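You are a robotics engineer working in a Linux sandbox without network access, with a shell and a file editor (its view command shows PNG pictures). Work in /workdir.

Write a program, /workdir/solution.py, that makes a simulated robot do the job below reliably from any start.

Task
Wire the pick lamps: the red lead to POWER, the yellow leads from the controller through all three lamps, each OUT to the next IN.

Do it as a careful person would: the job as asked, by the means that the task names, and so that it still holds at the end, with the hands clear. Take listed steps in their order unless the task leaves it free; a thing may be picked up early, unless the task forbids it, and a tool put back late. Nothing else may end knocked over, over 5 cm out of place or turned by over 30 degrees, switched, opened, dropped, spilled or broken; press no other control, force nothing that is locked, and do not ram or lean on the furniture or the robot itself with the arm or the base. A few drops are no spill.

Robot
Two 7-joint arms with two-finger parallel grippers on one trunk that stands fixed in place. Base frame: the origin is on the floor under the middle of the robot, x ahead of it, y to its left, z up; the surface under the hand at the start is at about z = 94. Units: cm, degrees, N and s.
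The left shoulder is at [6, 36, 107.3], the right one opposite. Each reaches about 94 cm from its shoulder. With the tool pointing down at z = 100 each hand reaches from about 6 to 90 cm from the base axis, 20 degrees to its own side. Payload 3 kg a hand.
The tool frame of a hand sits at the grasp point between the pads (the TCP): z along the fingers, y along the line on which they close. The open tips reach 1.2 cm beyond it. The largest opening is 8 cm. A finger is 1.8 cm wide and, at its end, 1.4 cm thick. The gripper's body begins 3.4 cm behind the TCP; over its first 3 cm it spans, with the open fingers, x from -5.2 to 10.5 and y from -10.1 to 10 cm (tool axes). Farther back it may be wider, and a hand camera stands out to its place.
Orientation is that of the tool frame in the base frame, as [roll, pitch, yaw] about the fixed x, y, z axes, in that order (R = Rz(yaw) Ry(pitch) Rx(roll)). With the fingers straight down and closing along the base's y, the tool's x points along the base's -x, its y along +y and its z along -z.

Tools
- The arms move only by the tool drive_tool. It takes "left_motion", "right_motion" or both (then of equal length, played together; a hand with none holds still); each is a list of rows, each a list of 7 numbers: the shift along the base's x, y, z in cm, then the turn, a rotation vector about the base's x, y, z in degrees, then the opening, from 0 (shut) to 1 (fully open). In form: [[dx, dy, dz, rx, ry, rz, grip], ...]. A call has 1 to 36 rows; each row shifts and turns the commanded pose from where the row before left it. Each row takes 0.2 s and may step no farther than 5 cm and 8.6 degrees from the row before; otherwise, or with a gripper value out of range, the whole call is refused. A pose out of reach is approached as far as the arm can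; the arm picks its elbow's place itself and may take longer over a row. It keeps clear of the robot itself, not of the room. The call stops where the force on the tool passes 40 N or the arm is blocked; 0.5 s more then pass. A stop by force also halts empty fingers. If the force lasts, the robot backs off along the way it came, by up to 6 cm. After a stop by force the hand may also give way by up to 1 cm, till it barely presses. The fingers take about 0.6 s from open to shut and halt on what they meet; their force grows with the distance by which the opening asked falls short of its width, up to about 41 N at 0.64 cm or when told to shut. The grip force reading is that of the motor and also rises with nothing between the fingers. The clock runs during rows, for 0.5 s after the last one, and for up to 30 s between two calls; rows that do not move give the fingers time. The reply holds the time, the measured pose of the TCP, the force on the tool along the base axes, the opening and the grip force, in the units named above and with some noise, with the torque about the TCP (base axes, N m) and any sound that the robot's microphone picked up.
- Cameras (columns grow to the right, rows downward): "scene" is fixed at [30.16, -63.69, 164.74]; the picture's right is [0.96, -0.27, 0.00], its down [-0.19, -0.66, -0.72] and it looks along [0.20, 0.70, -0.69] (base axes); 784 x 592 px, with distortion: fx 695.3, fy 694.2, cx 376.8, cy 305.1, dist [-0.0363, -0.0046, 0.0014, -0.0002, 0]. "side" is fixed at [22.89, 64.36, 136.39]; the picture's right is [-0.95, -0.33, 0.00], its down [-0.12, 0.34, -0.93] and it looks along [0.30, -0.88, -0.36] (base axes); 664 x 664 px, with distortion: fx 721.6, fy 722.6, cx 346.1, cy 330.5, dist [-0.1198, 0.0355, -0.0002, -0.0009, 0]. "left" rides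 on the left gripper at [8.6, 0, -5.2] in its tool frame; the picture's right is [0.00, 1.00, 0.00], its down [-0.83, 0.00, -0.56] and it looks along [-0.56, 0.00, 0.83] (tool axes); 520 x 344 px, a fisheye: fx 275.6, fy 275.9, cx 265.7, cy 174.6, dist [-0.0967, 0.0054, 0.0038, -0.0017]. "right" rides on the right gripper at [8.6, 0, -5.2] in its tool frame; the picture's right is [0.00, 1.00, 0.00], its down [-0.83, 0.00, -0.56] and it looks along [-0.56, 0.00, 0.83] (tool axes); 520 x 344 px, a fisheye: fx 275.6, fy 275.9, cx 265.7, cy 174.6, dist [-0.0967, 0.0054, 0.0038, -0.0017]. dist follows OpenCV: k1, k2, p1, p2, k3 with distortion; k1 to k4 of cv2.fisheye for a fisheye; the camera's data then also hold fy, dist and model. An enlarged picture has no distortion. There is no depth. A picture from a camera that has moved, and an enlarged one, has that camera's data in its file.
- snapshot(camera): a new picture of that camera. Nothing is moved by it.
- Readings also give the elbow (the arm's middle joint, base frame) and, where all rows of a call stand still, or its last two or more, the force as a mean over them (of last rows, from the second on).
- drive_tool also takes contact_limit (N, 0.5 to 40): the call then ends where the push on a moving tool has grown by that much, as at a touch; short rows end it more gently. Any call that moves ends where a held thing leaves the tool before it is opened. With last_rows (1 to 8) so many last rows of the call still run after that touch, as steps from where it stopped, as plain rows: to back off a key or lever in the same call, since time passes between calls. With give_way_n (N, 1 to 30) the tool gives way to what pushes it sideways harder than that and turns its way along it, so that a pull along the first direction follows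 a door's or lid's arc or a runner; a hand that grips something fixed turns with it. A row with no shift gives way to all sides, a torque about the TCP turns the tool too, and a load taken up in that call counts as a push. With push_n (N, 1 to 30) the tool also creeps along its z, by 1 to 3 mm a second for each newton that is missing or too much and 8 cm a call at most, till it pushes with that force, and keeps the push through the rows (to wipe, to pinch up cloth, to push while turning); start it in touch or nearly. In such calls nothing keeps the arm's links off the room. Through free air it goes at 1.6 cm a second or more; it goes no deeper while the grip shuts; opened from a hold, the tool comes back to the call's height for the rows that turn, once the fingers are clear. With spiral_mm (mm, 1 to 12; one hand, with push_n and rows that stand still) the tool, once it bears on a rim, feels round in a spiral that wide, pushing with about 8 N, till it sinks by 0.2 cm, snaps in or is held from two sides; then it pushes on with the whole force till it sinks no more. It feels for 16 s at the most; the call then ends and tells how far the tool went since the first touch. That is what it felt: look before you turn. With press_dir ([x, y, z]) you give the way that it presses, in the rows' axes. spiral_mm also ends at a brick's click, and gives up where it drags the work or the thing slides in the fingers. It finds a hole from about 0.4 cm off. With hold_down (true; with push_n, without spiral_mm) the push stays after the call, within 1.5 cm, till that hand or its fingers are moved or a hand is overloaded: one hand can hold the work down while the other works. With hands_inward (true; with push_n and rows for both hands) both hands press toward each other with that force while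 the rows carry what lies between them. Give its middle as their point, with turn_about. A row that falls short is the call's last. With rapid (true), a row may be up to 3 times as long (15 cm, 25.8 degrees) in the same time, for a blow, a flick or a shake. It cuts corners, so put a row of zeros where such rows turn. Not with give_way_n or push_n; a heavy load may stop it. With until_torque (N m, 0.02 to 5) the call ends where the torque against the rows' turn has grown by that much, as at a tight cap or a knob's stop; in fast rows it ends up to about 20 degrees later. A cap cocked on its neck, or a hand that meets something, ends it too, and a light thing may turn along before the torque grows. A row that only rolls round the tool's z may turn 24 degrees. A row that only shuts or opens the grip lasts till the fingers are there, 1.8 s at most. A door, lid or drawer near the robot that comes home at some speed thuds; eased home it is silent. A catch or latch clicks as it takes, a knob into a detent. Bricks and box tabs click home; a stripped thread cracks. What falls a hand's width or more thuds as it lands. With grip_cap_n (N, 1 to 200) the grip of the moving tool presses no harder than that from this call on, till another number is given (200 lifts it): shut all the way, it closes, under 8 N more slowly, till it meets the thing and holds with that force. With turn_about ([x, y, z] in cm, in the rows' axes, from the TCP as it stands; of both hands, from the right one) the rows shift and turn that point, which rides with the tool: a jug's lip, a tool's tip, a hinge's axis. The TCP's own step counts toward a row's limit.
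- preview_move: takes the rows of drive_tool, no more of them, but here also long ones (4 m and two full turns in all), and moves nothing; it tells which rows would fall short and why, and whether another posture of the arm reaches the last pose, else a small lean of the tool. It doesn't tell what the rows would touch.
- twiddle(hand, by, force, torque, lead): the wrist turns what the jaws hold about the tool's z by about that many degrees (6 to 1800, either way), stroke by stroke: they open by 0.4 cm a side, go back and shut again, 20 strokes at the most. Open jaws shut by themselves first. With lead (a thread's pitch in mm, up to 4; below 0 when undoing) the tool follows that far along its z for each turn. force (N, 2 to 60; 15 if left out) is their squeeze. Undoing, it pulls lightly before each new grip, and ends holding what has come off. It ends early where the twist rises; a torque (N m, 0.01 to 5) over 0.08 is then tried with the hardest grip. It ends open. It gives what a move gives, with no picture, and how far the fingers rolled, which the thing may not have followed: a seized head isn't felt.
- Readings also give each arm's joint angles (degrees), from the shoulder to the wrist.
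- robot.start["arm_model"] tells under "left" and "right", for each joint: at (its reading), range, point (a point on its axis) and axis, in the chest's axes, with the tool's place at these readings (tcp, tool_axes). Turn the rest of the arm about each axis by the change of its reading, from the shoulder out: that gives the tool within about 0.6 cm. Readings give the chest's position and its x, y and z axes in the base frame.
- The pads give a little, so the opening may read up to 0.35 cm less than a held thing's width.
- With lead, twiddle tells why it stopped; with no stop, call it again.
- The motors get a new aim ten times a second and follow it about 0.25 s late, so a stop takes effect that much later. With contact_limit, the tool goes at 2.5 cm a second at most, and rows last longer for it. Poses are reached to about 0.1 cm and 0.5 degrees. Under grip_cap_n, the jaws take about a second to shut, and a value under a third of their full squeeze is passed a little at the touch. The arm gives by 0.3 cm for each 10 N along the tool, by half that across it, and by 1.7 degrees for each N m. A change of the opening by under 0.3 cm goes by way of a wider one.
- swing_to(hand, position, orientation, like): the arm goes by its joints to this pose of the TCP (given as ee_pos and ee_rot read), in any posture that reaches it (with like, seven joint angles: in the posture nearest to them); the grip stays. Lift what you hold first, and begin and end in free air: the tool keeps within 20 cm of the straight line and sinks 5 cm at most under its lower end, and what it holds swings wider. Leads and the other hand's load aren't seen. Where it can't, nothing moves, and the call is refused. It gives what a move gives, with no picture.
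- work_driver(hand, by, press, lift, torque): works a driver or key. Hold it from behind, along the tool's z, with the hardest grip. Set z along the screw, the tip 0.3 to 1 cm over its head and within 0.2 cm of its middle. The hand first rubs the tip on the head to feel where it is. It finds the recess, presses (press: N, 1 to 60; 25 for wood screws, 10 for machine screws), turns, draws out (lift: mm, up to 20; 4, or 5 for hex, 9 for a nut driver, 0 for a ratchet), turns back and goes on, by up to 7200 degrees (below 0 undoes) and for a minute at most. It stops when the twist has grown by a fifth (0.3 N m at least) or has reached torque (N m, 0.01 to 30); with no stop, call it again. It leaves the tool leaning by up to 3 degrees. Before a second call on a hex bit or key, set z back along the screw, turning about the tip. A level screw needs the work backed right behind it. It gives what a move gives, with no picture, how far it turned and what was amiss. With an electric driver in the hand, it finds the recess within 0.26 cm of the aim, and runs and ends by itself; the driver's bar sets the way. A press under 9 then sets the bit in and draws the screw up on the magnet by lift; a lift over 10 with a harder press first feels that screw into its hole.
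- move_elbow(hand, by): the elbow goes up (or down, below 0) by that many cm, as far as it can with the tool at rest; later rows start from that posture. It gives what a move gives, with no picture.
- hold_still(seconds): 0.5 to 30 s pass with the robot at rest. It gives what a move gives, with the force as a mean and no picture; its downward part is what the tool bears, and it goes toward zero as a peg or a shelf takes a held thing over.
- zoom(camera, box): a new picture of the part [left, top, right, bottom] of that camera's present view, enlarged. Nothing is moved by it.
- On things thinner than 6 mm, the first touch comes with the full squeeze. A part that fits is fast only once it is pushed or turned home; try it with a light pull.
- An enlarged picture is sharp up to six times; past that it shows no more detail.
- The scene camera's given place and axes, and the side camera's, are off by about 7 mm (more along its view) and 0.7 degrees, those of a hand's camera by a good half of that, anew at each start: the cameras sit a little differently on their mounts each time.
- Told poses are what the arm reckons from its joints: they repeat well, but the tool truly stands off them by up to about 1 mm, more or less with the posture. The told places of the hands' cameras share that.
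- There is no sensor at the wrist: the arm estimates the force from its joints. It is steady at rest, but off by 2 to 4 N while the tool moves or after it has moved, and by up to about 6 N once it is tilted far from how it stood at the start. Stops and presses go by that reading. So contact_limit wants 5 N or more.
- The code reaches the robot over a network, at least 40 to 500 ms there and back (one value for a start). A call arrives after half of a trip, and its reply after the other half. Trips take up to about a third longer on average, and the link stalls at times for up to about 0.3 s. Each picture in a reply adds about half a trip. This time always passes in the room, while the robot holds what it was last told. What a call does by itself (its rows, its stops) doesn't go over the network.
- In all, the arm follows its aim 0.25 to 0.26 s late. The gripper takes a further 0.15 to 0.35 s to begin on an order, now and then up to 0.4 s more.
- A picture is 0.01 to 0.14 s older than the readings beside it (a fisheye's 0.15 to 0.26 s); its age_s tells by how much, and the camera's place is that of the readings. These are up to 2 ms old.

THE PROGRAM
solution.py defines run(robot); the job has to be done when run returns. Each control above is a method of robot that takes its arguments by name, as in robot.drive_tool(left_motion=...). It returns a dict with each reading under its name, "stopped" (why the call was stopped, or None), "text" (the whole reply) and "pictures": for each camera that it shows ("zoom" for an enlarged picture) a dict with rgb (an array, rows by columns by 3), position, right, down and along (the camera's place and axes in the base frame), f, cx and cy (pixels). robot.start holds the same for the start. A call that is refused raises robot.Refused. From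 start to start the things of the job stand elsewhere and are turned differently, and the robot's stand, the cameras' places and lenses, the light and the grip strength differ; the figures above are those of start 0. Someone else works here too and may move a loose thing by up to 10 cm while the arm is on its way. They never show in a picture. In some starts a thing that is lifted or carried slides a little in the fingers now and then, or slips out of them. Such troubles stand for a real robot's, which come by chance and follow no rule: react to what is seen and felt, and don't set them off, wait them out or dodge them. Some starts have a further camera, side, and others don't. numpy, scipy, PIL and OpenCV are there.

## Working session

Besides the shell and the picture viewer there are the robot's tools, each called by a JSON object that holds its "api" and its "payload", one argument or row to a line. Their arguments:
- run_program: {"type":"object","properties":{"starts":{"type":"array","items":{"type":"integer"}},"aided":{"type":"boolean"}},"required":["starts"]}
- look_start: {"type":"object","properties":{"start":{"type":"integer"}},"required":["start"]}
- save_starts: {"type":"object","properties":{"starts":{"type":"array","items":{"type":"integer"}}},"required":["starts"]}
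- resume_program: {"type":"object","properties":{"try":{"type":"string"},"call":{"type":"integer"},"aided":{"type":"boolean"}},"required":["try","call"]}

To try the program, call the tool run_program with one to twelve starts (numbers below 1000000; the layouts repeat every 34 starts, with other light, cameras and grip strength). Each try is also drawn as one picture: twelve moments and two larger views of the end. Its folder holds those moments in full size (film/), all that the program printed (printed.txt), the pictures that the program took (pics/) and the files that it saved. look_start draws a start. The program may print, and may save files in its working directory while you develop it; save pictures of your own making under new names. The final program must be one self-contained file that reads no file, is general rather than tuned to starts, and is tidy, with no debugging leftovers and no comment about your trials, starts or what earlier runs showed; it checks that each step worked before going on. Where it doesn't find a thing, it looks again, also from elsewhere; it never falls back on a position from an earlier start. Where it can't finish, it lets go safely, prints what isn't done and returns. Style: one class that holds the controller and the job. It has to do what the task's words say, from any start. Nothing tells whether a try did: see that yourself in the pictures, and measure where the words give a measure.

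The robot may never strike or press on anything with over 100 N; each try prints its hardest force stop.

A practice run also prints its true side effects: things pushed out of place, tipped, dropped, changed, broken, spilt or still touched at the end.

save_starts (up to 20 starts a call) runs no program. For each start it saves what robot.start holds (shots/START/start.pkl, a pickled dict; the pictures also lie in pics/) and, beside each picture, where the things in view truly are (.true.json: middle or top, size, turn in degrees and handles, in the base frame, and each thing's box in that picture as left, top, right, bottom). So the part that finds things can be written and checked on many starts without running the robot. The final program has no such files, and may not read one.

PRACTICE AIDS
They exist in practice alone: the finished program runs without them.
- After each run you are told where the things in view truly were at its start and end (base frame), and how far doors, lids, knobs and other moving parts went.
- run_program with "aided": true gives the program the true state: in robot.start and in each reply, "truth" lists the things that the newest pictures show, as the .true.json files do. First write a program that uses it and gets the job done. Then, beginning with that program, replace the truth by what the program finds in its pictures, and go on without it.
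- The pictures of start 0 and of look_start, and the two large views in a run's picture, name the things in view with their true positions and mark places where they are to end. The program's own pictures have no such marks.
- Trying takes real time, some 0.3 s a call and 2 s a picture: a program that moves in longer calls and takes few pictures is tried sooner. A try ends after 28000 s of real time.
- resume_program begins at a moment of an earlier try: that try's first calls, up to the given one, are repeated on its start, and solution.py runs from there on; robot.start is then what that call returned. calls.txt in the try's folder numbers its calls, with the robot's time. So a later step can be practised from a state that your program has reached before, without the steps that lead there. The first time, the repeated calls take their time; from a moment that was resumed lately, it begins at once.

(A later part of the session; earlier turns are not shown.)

```bash
cd /workdir && sed -n 420,800p job.py
```

```text
        softened = np.sign(scaled) * soft * np.sqrt(np.log1p((scaled / soft) ** 2))
        sunk = np.maximum(BENCH + ROUNDING - centre[2] - CORE @ axes[2], 0)
        return np.r_[0.4 * softened, values / spread, sunk / 0.08]

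    values = np.zeros(6)
    plug = make_plug(guess.colour, guess.centre, guess.axes)
    for reach in reaches:
        edges = [outline_points(view, plug, reach, core) for view in views]
        if sum(len(edge.points) for edge in edges) < 12:
            return plug
        soft = max(1.0, (reach - 0.2) / 2 / edges[0].slack)
        values = least_squares(misses, values, x_scale=spread, max_nfev=15).x
        plug = make_plug(guess.colour, *pose(values))
    good = sum((abs(outline_misses(e, plug.centre, plug.axes)) < 2.5 * e.slack).sum() for e in edges)
    inside = grid(np.linspace(-1.1, 1.1, 7), (-0.45, 0.45), (0.3,)) @ plug.axes.T + plug.centre
    if colour_in_all(views, plug.colour, inside).mean() > 0.7:
        plug.support = float(good / max(sum(edge.shown for edge in edges), 1))
    return plug


def seated_plugs(views, row):
    """The plugs that stick in sockets, with how far each stands out from the face."""
    plugs = []
    for (socket, place), colour in itertools.product(enumerate(row.sockets), ("red", "yellow")):
        guess = make_plug(colour, place - (BODY[0] + 0.2) * row.inward, row.axes)
        if colour_in_all(views, colour, guess.centre + 0.5 * CORE @ row.axes.T).mean() < 0.6:
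            continue
        plug = fit_plug(views, guess, (1.0, 0.15, 0.04, 2.0, 2.0, 3.0))
        plug.gap = float((place - plug.centre) @ row.inward - BODY[0])
        if plug.support > 0.45 and plug.gap < PIN:
            plug.socket = socket
            plugs.append(plug)
    return plugs


def is_new_plug(views, row, plug, known):
    """Whether a fit lies before the boxes and is more than a known plug, seen at a wrong depth."""
    core = plug.centre + 0.7 * CORE @ plug.axes.T
    if ((core - row.sockets[0]) @ row.inward).max() > 0:
        return False
    if any(plug_distance(other, core).min() < 0 for other in known):
        return False
    bodies = [other.centre + np.sign(CORE) * BODY @ other.axes.T for other in known]
    unexplained = [view.mask[plug.colour] * (1 - cover(view, bodies)) for view in views]
    return max(np.nan_to_num(sample(view, image, core)).mean()
               for view, image in zip(views, unexplained)) > 0.65


def loose_plugs(views, row, colour, known):
    """The plugs of one colour that lie before the row; which end is the pin is still open."""
    cell = 0.2
    middle = np.mean([view.origin for view in views], axis=0)
    xs = np.arange(middle[0] - 18, row.sockets[:, 0].max() - BODY[1], cell)
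    ys = np.arange(middle[1] - 32, middle[1] + 32, cell)
    heights, yaws = BENCH + BODY[2] + np.array([0.0, 0.7, 1.4, 2.1]), np.arange(-90, 90, 10)
    layers = colour_in_all(views, colour, grid(xs, ys, heights)).astype(np.float32)
    window = grid(*2 * [np.arange(-12, 13) * cell], [0])[:, :, 0]
    scores = []
    for yaw in yaws:
        depth = box_distance((window @ turn("z", yaw))[..., :2], -BODY[:2], BODY[:2])
        body, border = depth < -0.1, (depth > 0.25) & (depth < 0.65)
        kernel = body / body.sum() - 0.4 * border / border.sum()
        scores.append(cv2.filter2D(layers, -1, kernel.astype(np.float32)))
    scores = np.stack(scores, -1) - 0.08 * (heights - heights[0])[:, None]
    best = scores.max((2, 3))
    peaks = np.argwhere((best == ndimage.maximum_filter(best, 7)) & (best > 0.62))
    fits = []
    for i, j in sorted(peaks, key=lambda peak: -best[tuple(peak)])[:14]:
        level, way = np.unravel_index(scores[i, j].argmax(), scores.shape[2:])
        guess = make_plug(colour, (xs[i], ys[j], heights[level]), turn("z", yaws[way]))
        if all(plug_distance(other, guess.centre) > 0 for other in known):
            fits.append(fit_plug(views, guess, (1.0, 1.0, 0.3, 4.0, 4.0, 20.0)))
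    plugs = []
    for plug in sorted(fits, key=lambda fit: -fit.support):
        if plug.support > 0.45 and is_new_plug(views, row, plug, known + plugs):
            plugs.append(plug)
    return plugs


def find_boot(view, expected):
    """The middle of a held plug's rear face, by the upper rim of its dark boot; or None."""
    around = np.radians(np.arange(-10, 191, 20))
    arc = np.column_stack([0 * around, np.cos(around), np.sin(around)]) @ expected.axes.T
    places = grid([-BODY[0]], np.arange(-0.3, 0.3, 0.02), np.arange(-1.3, 1.0, 0.02)).reshape(-1, 1, 3)
    places = expected.centre + places @ expected.axes.T
    rim = sum(np.sign(offset) * colour_in_all([view], expected.colour, places + (BOOT_RADIUS + offset) * arc)
              for offset in (-0.14, -0.07, -0.02, 0.02, 0.07, 0.14)).mean(1) / 3
    return places[rim.argmax(), 0] if rim.max() > 0.55 else None


def fit_held_plug(view, expected):
    """The plug between the jaws, seen from behind, wherever it has slid; None if not found."""
    rear = find_boot(view, expected)
    if rear is None:
        return None
    best, best_score = None, 0.35
    for pitch in (0, -6, 6, -13, 13, -21, 21, -30, 30):
        axes = expected.axes @ turn("y", pitch)
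        guess = make_plug(expected.colour, rear + BODY[0] * axes[:, 0], axes)
        plug = fit_plug([view], guess, (0.02, 0.02, 0.02, 1.0, 20.0, 1.5), (0.3, 0.2, 0.12), held=True)
        above = grid((-BODY[0], BODY[0]), (-0.4, 0, 0.4), [BODY[2] + 0.1]) @ plug.axes.T
        left_over = colour_in_all([view], plug.colour, plug.centre + above).mean((1, 2)).min()
        score = plug.support - left_over - 0.004 * np.linalg.norm(turn_between(plug.axes, expected.axes))
        if score > best_score:
            best, best_score = plug, score
    return best


# ---------------------------------------------------------------- cables

def cable_ends(plug):
    """The ends of a plug at which its cable may be."""
    return (-1, 1) if plug.socket is None else (-1,)


def cable_end(view, plug, end):
    """Where and which way a cable would leave that end (+1 or -1), as seen on the bench."""
    points = plug.centre + np.outer([BODY[0] + BOOT + 0.2, 4.0], end * plug.axes[:, 0])
    near, far = onto_plane(view, points, (BENCH + CABLE_RADIUS) * UP, UP)
    return near, heading(far - near)


def follow_cable(view, colour, start, way, length):
    """Smooth paths along the colour. Yields for each half centimetre the cheapest ones:
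    (length so far, costs, headings, paths)."""
    stride = 0.5
    bends = np.array([0, 4, -4, 9, -9, 16, -16, 25, -25, 36, -36], float)
    width = 0.13 * view.focal[0] / (view.origin[2] - BENCH)
    ridge = np.clip(cv2.GaussianBlur(view.mask[colour], (0, 0), width) / 0.6, 0, 1)
    ridge = np.maximum(ridge, 0.4 * (view.grey > 235))
    aside = turn("z", way)[:, 1]
    shifts, swings = grid((-0.2, 0, 0.2), (-10, 0, 10), [0]).reshape(-1, 3).T[:2]
    paths = (start + shifts[:, None] * aside)[:, None]
    ways, costs = way + swings, swings ** 2 / 300 + shifts ** 2 * 5
    for step in range(1, int(length / stride) + 1):
        parent = np.repeat(np.arange(len(ways)), len(bends))
        bend = np.tile(bends, len(ways))
        ways = ways[parent] + bend
        ahead = np.column_stack([np.cos(np.radians(ways)), np.sin(np.radians(ways)), 0 * ways])
        places = paths[parent, -1] + stride * ahead
        missing = 1 - np.nan_to_num(sample(view, ridge, places), nan=0.6)
        costs = costs[parent] + 1.5 * missing + bend ** 2 / 700
        order = np.argsort(costs)
        cells = np.round(np.column_stack([places[:, :2] / 0.25, ways / 10]))[order] @ [1e6, 1e3, 1]
        keep = order[np.sort(np.unique(cells, return_index=True)[1])][:700]
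        paths = np.concatenate([paths[parent[keep]], places[keep, None]], axis=1)
        ways, costs = ways[keep], costs[keep]
        yield step * stride, costs, ways, paths


def cable_routes(view, plugs):
    """{(plug, end, other plug, its end): (cost, path)} for cables that could join two plugs."""
    ends = {(i, end): cable_end(view, plug, end)
            for i, plug in enumerate(plugs) for end in cable_ends(plug)}
    routes = {}
    for source, (start, way) in ends.items():
        for length, costs, ways, paths in follow_cable(view, "yellow", start, way, 1.25 * CABLE_LENGTH):
            if costs[0] > 20:
                break
            if length < 0.75 * CABLE_LENGTH:
                continue
            for target, (goal, goal_way) in ends.items():
                total = (costs + (np.linalg.norm(paths[:, -1] - goal, axis=1) / 0.35) ** 2
                         + (wrap(ways - goal_way + 180) / 20) ** 2
                         + ((length - CABLE_LENGTH) / 1.5) ** 2)
                best = total.argmin()
                if target[0] != source[0] and total[best] < routes.get(source + target, (30,))[0]:
                    routes[source + target] = (float(total[best]), paths[best])
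    return routes


def cable_in_space(view, path, first, last=None):
    """A cable that was traced as if on the bench, with its ends raised to their plugs."""
    lengths = np.r_[0, np.cumsum(np.linalg.norm(np.diff(path, axis=0), axis=1))]
    heights = np.maximum(first.centre[2] - CABLE_SLOPE * lengths, BENCH + CABLE_RADIUS)
    if last is not None:
        heights = np.maximum(last.centre[2] - CABLE_SLOPE * (lengths[-1] - lengths), heights)
    return onto_plane(view, path, heights[:, None] * UP, UP)


def point_pin_away(plug, cable_at):
    if cable_at > 0:
        plug.axes = plug.axes @ turn("z", 180)


def orient_alone(views, plug):
    """Turn a plug's frame so that its pin is at the end from which no cable leads."""
    trails = []
    for view, end in itertools.product(views, cable_ends(plug)):
        *_, (_, costs, _, paths) = follow_cable(view, plug.colour, *cable_end(view, plug, end), 12)
        trails.append((costs[0], end, cable_in_space(view, paths[0], plug)))
    _, end, plug.cable = min(trails, key=lambda trail: trail[0])
    point_pin_away(plug, end)


def pair_plugs(views, plugs):
    """Give each yellow plug its mate and its cable, by the cheapest set of cables."""
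    routes = {}
    for view in views:
        for key, (cost, path) in cable_routes(view, plugs).items():
            path = cable_in_space(view, path, plugs[key[0]], plugs[key[2]])
            for name, way in ((key, path), (key[2:] + key[:2], path[::-1])):
                routes.setdefault(name, []).append((cost, way))
    prices = {key: np.dot((sorted(cost for cost, _ in found) + [30])[:2], (0.75, 0.25))
              for key, found in routes.items()}

    def cheapest(left):
        if not left:
            return 0.0, []
        cost, keys = cheapest(left[1:])
        options = [(cost + 11, keys)]
        for key, price in prices.items():
            if key[0] == left[0] and key[2] in left[1:]:
                cost, keys = cheapest([i for i in left[1:] if i != key[2]])
                options.append((cost + price, keys + [key]))
        return min(options)

    for key in cheapest(list(range(len(plugs))))[1]:
        one, other = plugs[key[0]], plugs[key[2]]
        path = min(routes[key], key=lambda route: route[0])[1]
        one.mate, one.cable, other.mate, other.cable = other, path, one, path[::-1]
        one.price = other.price = prices[key]
        point_pin_away(one, key[1])
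        point_pin_away(other, key[3])


def find_plugs(views, row):
    """All the plugs in the views, seated or loose, with their cables."""
    plugs = seated_plugs(views, row)
    for colour in ("red", "yellow"):
        plugs += loose_plugs(views, row, colour, plugs)
    pair_plugs(views, [plug for plug in plugs if plug.colour == "yellow"])
    for plug in plugs:
        if plug.mate is None:
            orient_alone(views, plug)
    return plugs


def curl(cable):
    """How far a cable turns to the left along its way."""
    steps = np.diff(cable, axis=0)
    return wrap(np.diff(np.degrees(np.arctan2(steps[:, 1], steps[:, 0])))).sum()


# ---------------------------------------------------------------- grasps

def room_at_boxes(row, position, axes, opening):
    """How far the hand stays from the face and the top of the boxes."""
    points = position + np.vstack([HAND_EDGES, finger_points(opening)]) @ axes.T
    before = (row.sockets[0] - points) @ row.inward
    above = points[:, 2] - BENCH - BOX_HEIGHT
    return float(np.where((before > 0) & (above > 0), np.hypot(before, above),
                          np.maximum(before, above)).min())


def tightness(margin):
    """A price for passing something this closely; it blocks a hold well before they touch."""
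    return 250 * max(0.3 - margin, 0) ** 2


def hand_price(row, position, axes, plugs):
    """A price for a far-turned wrist, and for the hand's body near boxes, bench or plugs."""
    hand = position + HAND_EDGES @ axes.T
    return ((max(abs(wrap(heading(axes[:, 1]) - 90)) - 45, 0) / 15) ** 2
            + tightness(room_at_boxes(row, position, axes, OPEN) - 0.15)
            + tightness(hand[:, 2].min() - BENCH - 0.3)
            + sum(tightness(plug_distance(plug, hand).min()) for plug in plugs))


def finger_price(position, axes, opening, plugs, cables):
    """A price for the plugs and cables that the fingers would touch or enclose.

    A raised cable between the jaws is the worst: lifting it would pull its plug out.
    """
    inside = grid((-0.9, 0.9), np.linspace(-opening / 2, opening / 2, 5), (1.2, 0.0)).reshape(-1, 3)
    jaws = position + np.vstack([finger_points(opening), inside]) @ axes.T
    swept = jaws + np.arange(4)[:, None, None] * UP
    price = sum(tightness(plug_distance(plug, swept).min() - 0.1 * (plug.socket is not None))
                for plug in plugs if np.linalg.norm(plug.centre - position) < 9)
    flat = ((cables - position) @ turn("z", heading(axes[:, 1]) - 90))[:, :2]
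    half = opening / 2 + FINGER
    lying = box_distance(flat, (-0.5, -half), (1.4, half))
    raised = box_distance(flat[cables[:, 2] > BENCH + 1], (-2.2, 0.4 - half), (3.2, half - 0.4))
    return price + min(1.5 * np.maximum(0.3 - lying, 0).sum(), 6) + tightness(raised.min(initial=1))


def other_cables(plug, plugs):
    """Points along the cables of all other leads."""
    others = [other for other in plugs if other is not plug and other is not plug.mate]
    return np.vstack([np.empty((0, 3))] + [other.cable for other in others])


def plan_grasp(plug, plugs, row):
    """The hold on a plug that keeps the hand clearest of the boxes, other plugs and cables."""
    pitch = np.degrees(np.arcsin(plug.axes[2, 0]))
    tilt = TILT + np.clip(pitch, 0, 8)
    way = heading(plug.axes[:, 0])
    along = turn("z", way)[:, 0]
    others = [other for other in plugs if other is not plug]
    cables = np.vstack([plug.cable[6:], other_cables(plug, plugs)])
    options = []
    for swing, back, high in itertools.product((0, -8, 8, -16, 16, -25, 25), (0, -0.35, 0.25), (0, 0.2)):
        axes = tool_axes(tilt, way + swing)
        middle = plug.centre - (HOLD_BACK + back) * along + (HOLD_HIGH + high) * UP
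        cost = (swing / 14) ** 2 + (back / 0.3) ** 2 + 4 * high + hand_price(row, middle, axes, others)
        for opening, aside in itertools.product((OPEN, 2.2, 3.4, 4.2), (0, -0.2, 0.2, -0.45, 0.45)):
            position = middle + aside * axes[:, 1]
            margin = plug_distance(plug, position + finger_points(opening) @ axes.T).min()
            total = (cost + 0.5 * abs(opening - OPEN) + (aside / 0.4) ** 2 + tightness(margin)
                     + finger_price(position, axes, opening, others, cables))
            options.append(SimpleNamespace(cost=total, position=position, axes=axes, opening=opening,
                                           ahead=HOLD_BACK + back, below=HOLD_HIGH + high,
                                           tilt=tilt - pitch))
    return min(options, key=lambda option: option.cost)


def plan_tug(plug, plugs, row):
    """A clear hold on a plug's cable, near the plug, and a turn that points the plug at the boxes."""
    askew = wrap(heading(plug.axes[:, 0]) - row.yaw)
    foreign = other_cables(plug, plugs)
    options = []
    for point in range(2, min(len(plug.cable) - 1, 36), 2):
        way = heading(plug.cable[point - 1] - plug.cable[point + 1])
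        cables = np.vstack([plug.cable[:max(point - 8, 0)], plug.cable[point + 9:], foreign])
        for swing, opening in itertools.product((0, -20, 20, -40, 40), (2.4, 1.6)):
            yaw = (way + 90) % 180 - 90 + swing
            spin = np.clip(yaw - swing - askew, -60, 60) - yaw
            axes = tool_axes(TUG_TILT, yaw)
            position = plug.cable[point] - 1.2 * axes[:, 2]
            position[2] = max(position[2] - 0.5, BENCH + 0.1 - (finger_points(opening) @ axes[2]).min())
            cost = (0.2 * point + (swing / 20) ** 2 + 2.4 - opening + hand_price(row, position, axes, plugs)
                    + finger_price(position, axes, opening, plugs, cables))
            options.append(SimpleNamespace(cost=cost, position=position, axes=axes, opening=opening,
                                           point=point, spin=spin, turn=spin + swing))
    return min(options, key=lambda tug: (tug.cost > BLOCKED, tug.cost + ((askew + tug.turn) / 40) ** 2))


def plan_drag(plug, plugs, row, socket, tug):
    """The hand's pose at the end of a tug that leaves the plug in the open, near its socket."""
    axes = turn("z", tug.spin) @ tug.axes
    turned = tug.position + turn("z", tug.turn) @ (plug.centre - tug.position)
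    obstacles = np.vstack([other_cables(plug, plugs), row.sockets]
                          + [plug_points(other) for other in plugs if other is not plug])
    slack = CABLE_LENGTH * (1 - tug.point / len(plug.cable)) - U_TURN
    options = []
    for length, way in itertools.product((4.0, 6.0, 8.0), range(0, 360, 20)):
        shift = length * turn("z", way)[:, 0]
        position = tug.position + shift + 0.8 * UP
        room = np.linalg.norm((obstacles - turned - shift)[:, :2], axis=1).min()
        ahead, aside, _ = (turned + shift - row.sockets[socket]) @ row.axes
        cost = (0.2 * length + max(5 - room, 0) ** 2 + ((ahead + 9) / 3) ** 2 + (aside / 6) ** 2
                + hand_price(row, position, axes, [other for other in plugs if other.socket is not None]))
        if plug.mate is not None and plug.mate.socket is not None:
            cost += max(np.linalg.norm(position - plug.mate.centre) - slack, 0) ** 2 * 10
        options.append((cost, position))
    return min(options, key=lambda option: option[0])[1], axes


# ---------------------------------------------------------------- links

def misplaced_plug(plugs, sockets):
    """A plug in these sockets that is not home or belongs to another lead; None if there is none."""
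    seated = sorted((plug for plug in plugs if plug.socket in sockets), key=lambda plug: plug.socket)
    for plug in seated:
        mate = plug.mate
        if plug.gap > 0.45 or (mate is not None and mate.socket not in (None, *sockets)):
            return plug
    if len(seated) == 2 and any(plug.mate is not None and plug.mate.socket is None for plug in seated):
        return seated[1]
    return None


def next_ends(plugs, colour, sockets):
    """The (plug, socket) pairs with which this link could go on, in the order of the wiring."""
    seated = [plug for plug in plugs if plug.socket in sockets]
    loose = [plug for plug in plugs if plug.colour == colour and plug.socket is None]
    empty = [socket for socket in sockets if socket not in [plug.socket for plug in seated]]
    if len(sockets) == 1:
        return list(zip(loose, empty))
    if seated:
        return list(zip([plug for plug in loose if plug.mate is seated[0]], empty))
```

```bash
cd /workdir && sed -n 800,1250p job.py
```

```text
        return list(zip([plug for plug in loose if plug.mate is seated[0]], empty))
    free = [plug for plug in loose if plug.mate is not None and plug.mate.socket is None]
    if not free:
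        return []
    first = max(free, key=lambda plug: (plug.centre[1] + plug.mate.centre[1], curl(plug.cable)))
    return list(zip((first, first.mate), empty))


# ---------------------------------------------------------------- the robot

class LampWiring:
    """Drives the arms, one at a time, and does the job."""

    def __init__(self, robot):
        self.robot = robot
        self.reading = robot.start
        self.opening = dict.fromkeys(SIDE, FULL_OPENING)
        self.calibration = {}
        self.hand = None
        self.row = None
        self.mount = np.zeros(6)
        self.held = None
        self.touched = False
        self.misses = 0
        self.allowed_gap = np.full(len(SOCKET_NAMES), HOME_GAP)

    # ---- controller

    def sensed(self, name):
        return np.array(self.reading[f"{self.hand}_{name}"], float)

    def heard(self, sound):
        return sound in str(self.reading.get("heard"))

    def pose(self):
        axes = Rotation.from_euler("xyz", self.sensed("ee_rot"), degrees=True).as_matrix()
        return self.sensed("ee_pos"), axes

    def drive(self, shift=(0, 0, 0), spin=(0, 0, 0), step=4.0, rest=0, **options):
        """Shift and turn the working hand in even rows. False if the call was stopped."""
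        count = int(np.ceil(max(1, np.linalg.norm(shift) / step, np.linalg.norm(spin) / 7.5)))
        count = min(count, MOST_ROWS - rest)
        grip = self.opening[self.hand] / FULL_OPENING
        row = (np.r_[shift, spin] / count).tolist() + [grip]
        rows = [row] * count + [[0.0] * 6 + [grip]] * rest
        self.reading = self.robot.drive_tool(**{f"{self.hand}_motion": rows}, **options)
        return self.reading["stopped"] is None

    def move(self, position, axes, **options):
        """Go straight to a pose. False if the hand was stopped or did not get there."""
        here, facing = self.pose()
        free = self.drive(position - here, turn_between(facing, axes), **options)
        here, facing = self.pose()
        return (free and np.linalg.norm(position - here) < 0.6
                and np.linalg.norm(turn_between(facing, axes)) < 3)

    def set_jaws(self, opening):
        self.opening[self.hand] = opening
        self.drive(rest=1)

    def look(self, box=None):
        """A new view of the working hand's camera, or of a part of its picture."""
        if box is None:
            picture = self.robot.snapshot(camera=self.hand)["pictures"][self.hand]
        else:
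            picture = self.robot.zoom(camera=self.hand, box=box)["pictures"]["zoom"]
        position, axes = self.pose()
        view = make_view({**picture, "position": position + axes @ LENS})
        view.hand = position, axes, float(self.sensed("opening"))
        return remounted(view, self.mount)

    def park(self):
        """Take the working hand up and away to its own side."""
        here, facing = self.pose()
        aside = np.array([38.0, 42.0 * SIDE[self.hand], TRAVEL_HEIGHT + 4])
        if here[2] < TRAVEL_HEIGHT - 8:
            self.move(np.r_[here[:2], TRAVEL_HEIGHT - 6], facing)
        if np.linalg.norm(aside - here) > 1:
            self.move(aside, tool_axes(0, 0))

    def before_row(self, back, y, z):
        """The place that far in front of the boxes' face."""
        row = self.row
        face = row.sockets[0] + row.left * (y - row.sockets[0][1]) / row.left[1]
        return np.r_[(face - back * row.inward)[:2], z]

    @staticmethod
    def setback(reason):
        print(f"Trying again: {reason}.")
        return False

    # ---- finding things

    def find_row(self):
        """Find the sockets roughly, from the start's pictures or else from other places."""
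        self.row = search_row([make_view(self.robot.start["pictures"][hand]) for hand in SIDE])
        for self.hand in SIDE:
            self.park()
        for x, y, tilt in ((44, 10, 10), (50, 0, 10), (38, 0, 0), (50, 20, 20)):
            if self.row is not None:
                break
            views = []
            for self.hand in SIDE:
                self.move(np.array([x, y * SIDE[self.hand], TRAVEL_HEIGHT]), tool_axes(tilt, 0), rest=2)
                views.append(self.look())
                self.park()
            self.row = search_row(views)
        return self.row is not None

    def calibrate(self):
        """Measure the row, and how this hand's camera is mounted, by the sockets' rings."""
        self.mount = np.zeros(6)
        sightings = []
        for aside in (8, 2, 14):
            middle = self.row.sockets[3][1] + aside * SIDE[self.hand]
            self.move(self.before_row(16, middle, TRAVEL_HEIGHT - 6), tool_axes(0, self.row.yaw))
            for back, y, z, tilt, yaw in RING_VIEWS:
                self.move(self.before_row(back, middle + y, BENCH + z),
                          tool_axes(tilt, self.row.yaw + yaw), rest=2)
                view = self.look()
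                pixels = ring_pixels(view, self.row)
                if pixels:
                    sightings.append((view, pixels))
            self.move(self.before_row(16, middle, TRAVEL_HEIGHT - 6), tool_axes(0, self.row.yaw))
            if sum(len(pixels) >= 2 for _, pixels in sightings) >= len(RING_VIEWS):
                row, mount, miss = adjust_row(self.row, sightings)
                if miss < 1.5:
                    self.calibration[self.hand] = row, mount
                    return

    def use(self, hand):
        """Make this the working hand, with the other one out of its way."""
        if hand != self.hand:
            self.park()
            self.hand = hand
        if hand not in self.calibration:
            self.calibrate()
        if hand in self.calibration:
            self.row, self.mount = self.calibration[hand]
        return hand in self.calibration

    def survey(self, y, attempt):
        """The plugs and cables around y, from two views that differ with each attempt."""
        back, aside, height = SURVEY_PLACES[attempt % len(SURVEY_PLACES)]
        side = SIDE[self.hand]
        inner = side * max(side * y - 8, -CROSS_REACH) + aside
        here = self.pose()[0]
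        views = []
        for place in sorted((inner, inner + 16 * side), key=lambda place: abs(place - here[1])):
            self.move(self.before_row(back, place, height), tool_axes(-14, self.row.yaw), rest=2)
            views.append(without_fingers(self.look()))
        return find_plugs(views, self.row)

    # ---- holding a plug

    def holding(self):
        return abs(self.sensed("opening") - 2 * BODY[1]) < 0.3

    def held_plug(self):
        """The held plug in the base frame."""
        position, axes = self.pose()
        return make_plug(self.held.colour, position + axes @ self.held.centre, axes @ self.held.axes)

    def pose_for(self, centre):
        """The hand's pose that puts the held plug there, its pin square to the boxes.

        A plug that hangs a little in the jaws is left so, for the hand to keep its lean.
        """
        square = self.row.axes @ self.held.axes.T
        sag = np.clip(TILT - np.degrees(np.arcsin(square[:, 2] @ self.row.inward)), 0, PLAY)
        axes = self.row.axes @ turn("y", -sag) @ self.held.axes.T
        pin = self.held.axes[:, 0] * (BODY[0] + PIN / 2)
        return centre + square @ pin - axes @ (self.held.centre + pin), axes

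    def carry(self, centre, **options):
        return self.move(*self.pose_for(centre), **options) and self.holding()

    def look_at_held(self):
        """Measure how the plug sits in the jaws. Gives the view, or None if it is not seen."""
        view = self.look(JAWS_BOX)
        plug = fit_held_plug(view, self.held_plug())
        if plug is None:
            return None
        position, axes = self.pose()
        self.held = make_plug(plug.colour, (plug.centre - position) @ axes, axes.T @ plug.axes)
        return view

    def let_go(self, opening=OPEN):
        """Open the jaws and draw the hand up and off."""
        self.set_jaws(opening)
        self.held = None
        self.drive(7 * UP - 0.7 * self.row.inward, step=2.5)

    def put_down(self):
        """Lay the held plug on the bench, a little way out from the boxes."""
        if self.holding():
            place = self.before_row(8, self.held_plug().centre[1], BENCH + BODY[2] + 0.1)
            self.carry(place + 2 * UP, step=2.0)
            self.carry(place, step=0.5, contact_limit=7)
        self.let_go()

    def close_on(self, grasp):
        """From just above, lower the open jaws to a hold and shut them, unless they touch."""
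        self.touched = True
        self.opening[self.hand] = grasp.opening
        if self.move(grasp.position + 3.5 * UP, grasp.axes, step=2.0):
            self.move(grasp.position, grasp.axes, step=0.5, contact_limit=8)
        if np.linalg.norm(self.sensed("ee_pos") - grasp.position) > 0.35:
            self.let_go(grasp.opening)
            return self.setback("the fingers came down on something")
        self.set_jaws(0.0)
        return True

    def take(self, plug, plugs):
        """Close the jaws on a plug, after a last look at it from just above."""
        grasp = plan_grasp(plug, plugs, self.row)
        self.opening[self.hand] = grasp.opening
        if grasp.cost > BLOCKED or not self.move(grasp.position + HOVER * UP, grasp.axes, rest=2):
            return self.setback("the hand could not get above the plug")
        seen = fit_plug([without_fingers(self.look())], plug, (0.6, 0.6, 0.08, 3.0, 3.0, 8.0))
        if seen.support < 0.45:
            return self.setback("the plug is not where it was seen")
        plug.centre, plug.axes = seen.centre, seen.axes
        grasp = plan_grasp(plug, plugs, self.row)
        if grasp.cost > BLOCKED:
            return self.setback("there is no room for the fingers")
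        if not self.close_on(grasp):
            return False
        if not self.holding():
            self.let_go(grasp.opening)
            return self.setback("the jaws did not close on a plug")
        level = tool_axes(grasp.tilt, 0).T
        self.held = make_plug(plug.colour, level @ [grasp.ahead, 0, -grasp.below], level)
        return True

    def draw_out(self, plug, plugs, socket):
        """Pull a plug that cannot be taken into the open by its cable."""
        tug = plan_tug(plug, plugs, self.row)
        self.opening[self.hand] = tug.opening
        if tug.cost > BLOCKED or not self.move(tug.position + HOVER * UP, tug.axes):
            return self.setback("the hand could not get above the cable")
        if not self.close_on(tug):
            return False
        caught = self.sensed("opening") > 0.1
        if caught:
            self.move(*plan_drag(plug, plugs, self.row, socket, tug), step=0.5, contact_limit=7)
        self.let_go(tug.opening)
        return caught or self.setback("the jaws did not close on the cable")

    # ---- plugging

    def find_hole(self, socket):
        """Hold the plug low before the socket, and see both in one picture. Gives the hole."""
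        row = self.row
        for low, back in ((1.1, 2.2), (1.3, 3.0), (1.3, 4.5)):
            stance = row.sockets[socket] - (BODY[0] + PIN + back) * row.inward - low * UP
            if not self.carry(stance, step=1.5, rest=2):
                return None
            view = self.look_at_held()
            if view is None:
                continue
            hole = match_socket(view, row, row.sockets[socket], 1.5 * HOLE_RADIUS, 0.5)
            if hole is not None:
                hole = centre_circle(view, row, hole, HOLE_RADIUS, 0.13)
            askew = np.linalg.norm(turn_between(self.pose()[1], self.pose_for(stance)[1]))
            if hole is not None and askew < 5:
                return hole
        return None if view is None else row.sockets[socket]

    def push_home(self, home):
        """Push the plug in. True if it is heard to snap in, or else is felt to be at its full depth."""
        inward = self.row.inward
        short = (home - self.held_plug().centre) @ inward
        for force in (16, 24):
            self.drive((short + 1.2) * inward, step=0.15, contact_limit=force)
            if self.heard("snap"):
                return True
            short = (home - self.held_plug().centre) @ inward
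            if short > 0.7 * PIN or not self.holding():
                return False
        return short < 0.15 and self.look_at_held() is not None and np.linalg.norm(
            home - self.held_plug().centre) < 0.35

    def plug_in(self, socket):
        """Carry the held plug to a socket, seat it there and let go."""
        row = self.row
        high = row.sockets[socket][2] + 2
        before = row.sockets[socket] - (BODY[0] + PIN + 2.2) * row.inward
        taken_at = self.pose()
        lifted = self.drive((high - self.held_plug().centre[2]) * UP, step=1.5)
        if self.heard("pop"):
            self.move(*taken_at, step=0.5, contact_limit=7)
            self.let_go(4.2)
            return self.setback("lifting the plug pulled another one out")
        if lifted:
            self.carry(np.r_[before[:2], high], step=2.5)
        for _ in range(3):
            hole = self.find_hole(socket) if self.holding() else None
            if hole is None:
                break
            home = hole - BODY[0] * row.inward
            if room_at_boxes(row, *self.pose_for(home + 0.3 * row.inward), 2 * BODY[1]) < 0.1:
                break
            if self.carry(home - (PIN + 0.5) * row.inward, step=0.7) and self.push_home(home):
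                self.let_go()
                return True
            if self.holding():
                self.setback("the plug did not go home")
                self.drive(-2.0 * row.inward, step=0.7)
        reason = "could not be aimed as it was held" if self.holding() else "slipped out of the fingers"
        self.put_down()
        return self.setback(f"the plug {reason}")

    def press_home(self, plug, plugs):
        """Push in a plug that stands out of its socket."""
        self.allowed_gap[plug.socket] += 0.1
        if not self.take(plug, plugs):
            return False
        self.drive((plug.gap + 0.8) * self.row.inward, step=0.15, contact_limit=18)
        self.let_go()
        return True

    def unplug(self, plug, plugs):
        """Pull a plug out of its socket and lay it down."""
        if not self.take(plug, plugs):
            return False
        self.drive(-2.5 * self.row.inward, step=0.5)
        self.put_down()
        return True

    # ---- the job

    def connect(self, ends, plugs):
        """Seat one of these (plug, socket) pairs, or else make room for the first."""
        if not ends:
            return self.setback("the next plug is not to be seen")
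        for plug, socket in ends:
            if self.misses < 2 and plan_grasp(plug, plugs, self.row).cost < BLOCKED:
                self.misses = 0 if self.take(plug, plugs) else self.misses + 1
                return self.misses == 0 and self.plug_in(socket)
        self.misses = 0
        plug, socket = ends[0]
        return self.draw_out(plug, plugs, socket)

    def wire(self, colour, sockets):
        """Work on one link until it is seen to be whole. False if that does not come about."""
        y = self.row.sockets[list(sockets), 1].mean()
        hands = sorted((hand for hand in SIDE if SIDE[hand] * y > -CROSS_REACH),
                       key=lambda hand: -SIDE[hand] * y)
        setbacks = doubts = 0
        for _ in range(TRIES_PER_LINK):
            if not self.use(hands[setbacks // 6 % len(hands)]):
                setbacks += 3
                continue
            plugs = self.survey(y, setbacks)
            seated = [plug for plug in plugs if plug.socket in sockets]
            proud = [plug for plug in seated if plug.gap > self.allowed_gap[plug.socket] < 0.45]
            wrong = misplaced_plug(plugs, sockets)
            if proud:
                setbacks += not self.press_home(proud[0], plugs)
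            elif wrong is None and len(seated) < len(sockets):
                doubts = 0
                setbacks += not self.connect(next_ends(plugs, colour, sockets), plugs)
            elif wrong is None and (colour == "red" or seated[0].mate is seated[1] or doubts >= 2):
                return True
            elif doubts >= 2:
                doubts = 0
                setbacks += not self.unplug(wrong, plugs)
            else:
                doubts += 1
                setbacks += 1
        return False

    def do_job(self):
        """Make the links in their order, and go over them again until none needs a touch."""
        if not self.find_row():
            return ["the sockets were not found"]
        for _ in range(ROUNDS):
            self.touched = False
            undone = [sockets for colour, sockets in LINKS if not self.wire(colour, sockets)]
            if not self.touched:
                break
        return ["no lead at " + " and ".join(SOCKET_NAMES[socket] for socket in sockets)
                for sockets in undone]

    def run(self):
        try:
            undone = self.do_job()
        except self.robot.Refused as refusal:
            undone = [f"the wiring was broken off, as a call was refused ({refusal})"]
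            if self.held is not None:
                self.put_down()
        self.park()
        print("Not done: " + "; ".join(undone) + "." if undone else "The pick lamps are wired.")


def run(robot):
    LampWiring(robot).run()
```

```bash
cd /workdir && cat dev.py && cat lg.sh && cat t16.py && cat t17.py && ls runs | tail -50
```

```text
"""Development wrapper: logs every call and keeps the replies for replay."""
import sys,os,pickle,time,shutil,traceback,numpy as np
sys.path.insert(0,'/workdir')
def plain(r):
    d={k:v for k,v in r.items() if k!='pictures'}
    d['pictures']={c:dict(p) for c,p in r.get('pictures',{}).items() if c in('left','right','zoom')}
    return d
class Proxy:
    def __init__(s,robot):
        s.r=robot; s.start=robot.start; s.Refused=robot.Refused; s.n=0
        s.f=open('replies.pkl','wb'); pickle.dump(('start',{},plain(robot.start)),s.f); s.t=time.process_time()
    def __getattr__(s,name):
        def call(**kw):
            cpu=time.process_time()-s.t
            s.n+=1
            try: r=getattr(s.r,name)(**kw)
            except s.Refused as e:
                print(f'#{s.n} {name} REFUSED {e}'); raise
            pickle.dump((name,kw,plain(r)),s.f); s.f.flush()
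            who=sys._getframe(1)
            while who.f_code.co_name in('drive','move','look','set_jaws','carry'): who=who.f_back
            who=who.f_code.co_name
            if name=='drive_tool':
                h='left' if 'left_motion' in kw else 'right'; rows=np.array(kw[h+'_motion'])
                o={k:v for k,v in kw.items() if 'motion' not in k}
                print(f"#{s.n} {who} {h[0]} d{rows[:,:3].sum(0).round(2).tolist()} {o or ''}-> {r[h+'_ee_pos']} {r[h+'_ee_rot']} F{r[h+'_ft_force']} op {r[h+'_opening']} t{r['clock']}"+(f" STOP {'touch' if 'as was asked' in r['stopped'] else r['stopped'][:150]}" if r['stopped'] else '')+(f' cpu {cpu:.1f}' if cpu>1 else ''))
                extra=[l for l in r['text'].split('\n') if not l.startswith(('left','right','chest','clock','stopped in','stops so far')) and l.strip()]
                extra=[l for l in extra if 'stopped in' not in l]
                if extra: print('     TEXT',' | '.join(extra)[:400])
            else: print(f"#{s.n} {who} {name} {kw}"+(f' cpu {cpu:.1f}' if cpu>1 else ''))
            s.t=time.process_time()
            return r
        return call
def load(d):
    out=[]
    with open(d+'/replies.pkl','rb') as f:
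        while True:
            try: out.append(pickle.load(f))
            except EOFError: return out
class Replay:
    class Refused(Exception): pass
    def __init__(s,d): s.log=load(d); s.start=s.log[0][2]; s.n=0
    def __getattr__(s,name):
        def call(**kw):
            s.n+=1
            if s.n>=len(s.log): raise EOFError('end of the recording')
            if s.log[s.n][0]!=name: raise EOFError(f'call {s.n}: {name} instead of {s.log[s.n][0]}')
            return s.log[s.n][2]
        return call
def run(robot,fn):
    out=sys.stdout; sys.stdout=open('log.txt','w',buffering=1); shutil.copy('/workdir/job.py','job_used.py')
    t=time.time()
    global KEEP
    import copy
    proxy=Proxy(robot); ev=open('events.pkl','wb')
    def KEEP(name,r,a):
        j=sys._getframe(2).f_locals.get('self')
        args=a[1:] if name!='plan_grasp' else a
        pickle.dump((name,proxy.n,r,args,getattr(j,'mount',None),getattr(j,'row',None)),ev); ev.flush()
    try: fn(proxy)
    except Exception:
        traceback.print_exc(file=sys.stdout); print('CRASH',file=out)
    print('wall',round(time.time()-t)); sys.stdout.close(); sys.stdout=out
    L=open('log.txt').read().split('\n')
    print(' | '.join(l.replace('Trying again: ','').replace('Trying ','') for l in L if l.startswith(('Trying','Not done','The pick','wall'))),'calls',proxy.n)

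def desc(p,plugs=()):
    import job
    e=job.Rotation.from_matrix(p.axes).as_euler('ZYX',degrees=True)
    m=next((i for i,o in enumerate(plugs) if o is p.mate),None)
    return f"{p.colour[0]} {p.centre.round(2).tolist()} ypr {e.round(1).tolist()} s{p.support:.2f}"+(f" sock {p.socket} gap {p.gap:.2f}" if p.socket is not None else "")+(f" mate {m} ${getattr(p,'price',0):.1f}" if m is not None else "")+(f" boot {p.boot:.2f}" if hasattr(p,'boot') else '')
KEEP=None
def spy(hook=None):
    import job
    if hasattr(job,'_spied'): return
    job._spied=True
    def wrapf(owner,name,show):
        f=getattr(owner,name)
        def g(*a,**k):
            r=f(*a,**k); show(r,*a,**k)
            if hook: hook(name,r,a,sys._getframe(1).f_code.co_name)
            if KEEP is not None and name in('find_plugs','fit_held_plug','plan_grasp'): KEEP(name,r,a)
            return r
        setattr(owner,name,g)
    def plugs(r,*a):
        for i,p in enumerate(r): print('     P',i,desc(p,r))
    wrapf(job,'find_plugs',plugs)
    wrapf(job,'adjust_row',lambda r,*a:print('     ROW',r[0].sockets[0].round(2),round(r[0].yaw,2),r[1].round(2),round(r[2],2)))
    wrapf(job,'fit_held_plug',lambda r,v,e:print('     HELD',None if r is None else desc(r)+f' vs expected {((r.centre-e.centre)@e.axes).round(2).tolist()}'))
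    wrapf(job,'plan_grasp',lambda r,p,*a,**k:print('     GRASP',desc(p),f'-> cost {r.cost:.1f} yaw {job.heading(r.axes[:,1])-90:.0f} open {r.opening} ahead {r.ahead:.2f} below {r.below:.2f}'))
    wrapf(job,'plan_tug',lambda r,p,*a,**k:print('     TUG',desc(p),f'-> cost {r.cost:.1f} at {r.position.round(2).tolist()} pt {r.point} yaw {job.heading(r.axes[:,1])-90:.0f} spin {r.spin:.0f} turn {r.turn:.0f} open {r.opening}'))
    wrapf(job.LampWiring,'find_hole',lambda r,s,k:print('     HOLE',k,None if r is None else (r-s.row.sockets[k]).round(2).tolist()))
    wrapf(job.LampWiring,'push_home',lambda r,s,h:print('     HOME',r,(h-s.held_plug().centre).round(2).tolist(),'room',round(job.room_at_boxes(s.row,*s.pose(),1.6),2)))
    wrapf(job.LampWiring,'press_home',lambda r,s,p,ps:print('Trying PRESS',p.socket,round(p.gap,2),r))
    wrapf(job.LampWiring,'draw_out',lambda r,s,p,ps,k:print('Trying TUG',k,r))
    wrapf(job.LampWiring,'unplug',lambda r,s,p,ps:print('Trying UNPLUG',p.socket,r))
def events(d,kind=None):
    out=[]
    with open(d+'/events.pkl','rb') as f:
        while True:
            try: out.append(pickle.load(f))
            except EOFError: return [e for e in out if kind in(None,e[0])]
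def pic(log,n): return list(log[n][2]['pictures'].values())[0]
def pics_before(log,n,k): return [pic(log,i) for i in range(1,n+1) if log[i][0] in('snapshot','zoom')][-k:]
#!/bin/bash
# lg.sh dir from to : compact log between two call numbers
awk -v a=$2 -v b=$3 '/^#/{n=substr($1,2)+0} n>=a && n<=b' runs/$1/log.txt | grep -v " snapshot \| zoom " | sed "s/'contact_limit'/lim/; s/, /,/g; s/ STOP stopped in row \([0-9]*\) ([a-z]* hand):/ STOP/; s/the force on the tool changed by as much.*/touch/" | cut -c1-170
"""plans on recorded surveys"""
from t10 import *
ims=[];lab=[]
for spec in sys.argv[1:]:
    d,*ns=spec.split(':')
    for n,res,views,pics,row in recorded('runs/'+d,ns):
        P=find_plugs(views,row); im=draw(views[0],pics[0]['rgb'],P); v=views[0]
        px=lambda X:tuple(np.round(project(v,X)*2+.5).astype(int).tolist())
        free=min(k for k in range(8) if k not in [p.socket for p in P])
        for p in P:
            if p.socket is None and abs(p.centre[1]-v.origin[1])<30:
                t=time.time(); g=plan_grasp(p,P,row); s=f'{d[4:]} {n} {dev.desc(p)} {g.cost:.1f} {time.time()-t:.1f}s'
                if g.cost>BLOCKED or os.environ.get('T'):
                    t=time.time(); u=plan_tug(p,P,row); e,ax=plan_drag(p,P,row,min(free,6),u)
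                    s+=f' | tug {u.cost:.1f} pt {u.point} yaw {heading(u.axes[:,1])-90:.0f} spin {u.spin:.0f} turn {u.turn:.0f} shift {(e-u.position).round(1)} {time.time()-t:.1f}s'
                    cv2.arrowedLine(im,px(u.position-1.2*UP),px(e-2*UP),(0,0,255),2)
                if g.cost>2: print(s)
        ims.append(im[40:560]); lab.append(f'{d} {n}')
mont(ims[:6],2,800,'v/t2.png',lab[:6])
"""one view per recorded survey, with what the program found then and its plan"""
from t10 import *
ims=[];lab=[]
for spec in sys.argv[1:]:
    d,*ns=spec.split(':')
    for n,res,views,pics,row in recorded('runs/'+d,ns):
        P=find_plugs(views,row) if os.environ.get('NEW') else res
        loose=[p for p in P if p.socket is None] or P[-2:]
        y=np.mean([p.centre[1] for p in sorted(loose,key=lambda p:-p.centre[1])[:2]])
        k=int(np.argmin([abs(v.origin[1]-y) for v in views]))
        im=draw(views[k],pics[k]['rgb'],P)
        ims.append(im[60:600,120:920]); lab.append(f'{d} {n}')
mont(ims[:12],3,600,'v/t2.png',lab[:12])
009_start0
010_start0
011_start1
011_start11
011_start14
011_start19
011_start2
011_start22
011_start23
011_start28
011_start30
011_start33
011_start6
011_start8
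012_start0
012_start1
013_start11
013_start14
013_start2
013_start33
014_start1
014_start2
014_start3
014_start4
014_start5
014_start6
015_start111
015_start146
015_start182
015_start217
015_start253
015_start288
015_start323
015_start358
015_start393
015_start41
015_start428
015_start76
016_start146
016_start393
016_start463
016_start498
016_start533
016_start568
016_start603
016_start638
016_start673
016_start708
016_start743
016_start778
```

```bash
cd /workdir && cat t10.py && ls runs/016_start498 && grep -n "Trying" runs/016_start498/log.txt | head -40
```

```text
"""re-run find_plugs on recorded surveys: t10.py dir[,dir] [call numbers]"""
from t2 import *
from t3 import crop
def view_at(log,n,mount,mask=True):
    h=log[n][1]['camera']; q=next(log[k][2] for k in range(n,-1,-1) if log[k][0] not in('snapshot','zoom'))
    v=make_view(dev.pic(log,n))
    if os.environ.get('OLD') is None: v.origin=np.array(q[h+'_ee_pos'])+Rotation.from_euler('xyz',q[h+'_ee_rot'],degrees=True).apply([8.6,0,-5.2])
    v=remounted(v,mount)
    v.hand=(np.array(q[h+'_ee_pos']),Rotation.from_euler('xyz',q[h+'_ee_rot'],degrees=True).as_matrix(),q[h+'_opening'])
    return without_fingers(v) if mask else v
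def recorded(d,only=()):
    log=dev.load(d)
    for name,n,res,args,mount,row in dev.events(d,'find_plugs'):
        if only and str(n) not in only: continue
        ns=[i for i in range(1,n+1) if log[i][0]=='snapshot'][-2:]
        yield n,res,[view_at(log,i,mount) for i in ns],[dev.pic(log,i) for i in ns],row
if __name__=='__main__':
  ims=[];lab=[]
  for d in sys.argv[1].split(','):
    for n,res,views,pics,row in recorded(d,sys.argv[2:]):
        t=time.time(); P=find_plugs(views,row)
        print(d[5:],n,'t %.1f'%(time.time()-t),len(res),'->',len(P),' '.join(f"{p.socket}:{p.gap:.2f}/{p.support:.2f}" for p in P if p.socket is not None),'| loose',' '.join(f"{p.colour[0]}({p.centre[0]:.1f},{p.centre[1]:.1f},{p.centre[2]:.1f})/{p.support:.2f}" for p in P if p.socket is None))
        if os.environ.get('V'):
            for i,p in enumerate(P): print('   ',i,desc(p,P))
        if os.environ.get('C'):
            for k in os.environ['C'].split(','): ims+=[crop(v,q['rgb'],P[int(k)]) for v,q in zip(views,pics)]
        else: ims+=[draw(v,pp['rgb'],P)[40:600] for v,pp in zip(views,pics)]
  if os.environ.get('C'): mont(ims[:12],4,360,'v/t2.png',None)
  else: mont(ims[:6],2,800,'v/t2.png',None)
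calls.txt
events.pkl
film
film.png
job_used.py
log.txt
pics
printed.txt
replies.pkl
solution.py
246:Trying UNPLUG 4 True
363:Trying TUG 5 True
383:Trying again: the jaws did not close on the cable.
384:Trying TUG 5 False
395:Trying again: the next plug is not to be seen.
427:Trying TUG 5 True
449:Trying PRESS 6 0.27 True
470:Trying TUG 5 True
```

View /workdir/start0/pics/000_scene.png

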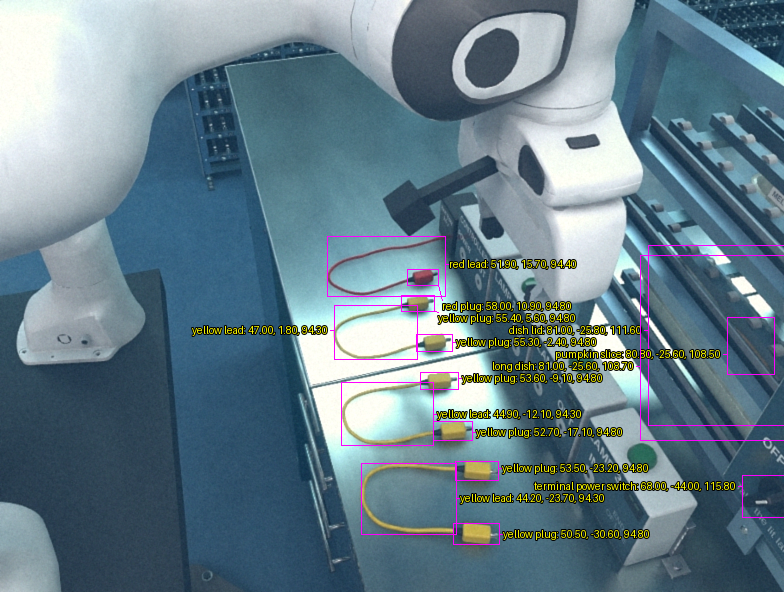

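```bash
cd /workdir && for d in runs/014_* runs/015_* runs/016_*; do n=${d##*start}; echo "$d L$((n%34)) $(cat $d/printed.txt | head -1 | cut -c1-220)"; done
```

```text
runs/014_start1 L1 The pick lamps are wired. | wall 687 calls 188
runs/014_start2 L2 The pick lamps are wired. | wall 769 calls 199
runs/014_start3 L3 The pick lamps are wired. | wall 730 calls 190
runs/014_start4 L4 the plug could not be aimed as it was held. | The pick lamps are wired. | wall 778 calls 196
runs/014_start5 L5 The pick lamps are wired. | wall 678 calls 181
runs/014_start6 L6 The pick lamps are wired. | wall 659 calls 187
runs/015_start111 L9 The pick lamps are wired. | wall 700 calls 177
runs/015_start146 L10 The pick lamps are wired. | wall 803 calls 202
runs/015_start182 L12 The pick lamps are wired. | wall 670 calls 177
runs/015_start217 L13 The pick lamps are wired. | wall 693 calls 179
runs/015_start253 L15 The pick lamps are wired. | wall 656 calls 177
runs/015_start288 L16 The pick lamps are wired. | wall 729 calls 177
runs/015_start323 L17 The pick lamps are wired. | wall 675 calls 181
runs/015_start358 L18 The pick lamps are wired. | wall 741 calls 181
runs/015_start393 L19 The pick lamps are wired. | wall 758 calls 201
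runs/015_start41 L7 The pick lamps are wired. | wall 658 calls 177
runs/015_start428 L20 The pick lamps are wired. | wall 687 calls 177
runs/015_start76 L8 The pick lamps are wired. | wall 706 calls 177
runs/016_start146 L10 there is no room for the fingers. | TUG 1 True | PRESS 3 0.26 True | The pick lamps are wired. | wall 899 calls 206
runs/016_start393 L19 TUG 5 True | TUG 5 True | TUG 5 True | The pick lamps are wired. | wall 882 calls 212
runs/016_start463 L21 The pick lamps are wired. | wall 784 calls 180
runs/016_start498 L22 UNPLUG 4 True | TUG 5 True | the jaws did not close on the cable. | TUG 5 False | the next plug is not to be seen. | TUG 5 True | PRESS 6 0.27 True | TUG 5 True | The pick lamps are wired. | wall 1248 calls 287
runs/016_start533 L23 TUG 0 True | The pick lamps are wired. | wall 843 calls 188
runs/016_start568 L24 PRESS 2 0.2 True | The pick lamps are wired. | wall 864 calls 199
runs/016_start603 L25 the plug did not go home. | TUG 1 True | TUG 1 True | TUG 1 True | The pick lamps are wired. | wall 925 calls 221
runs/016_start638 L26 The pick lamps are wired. | wall 747 calls 189
runs/016_start673 L27 The pick lamps are wired. | wall 823 calls 191
runs/016_start708 L28 The pick lamps are wired. | wall 870 calls 179
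runs/016_start743 L29 The pick lamps are wired. | wall 768 calls 180
runs/016_start778 L30 TUG 5 True | TUG 5 True | TUG 5 True | TUG 5 True | The pick lamps are wired. | wall 969 calls 223
```

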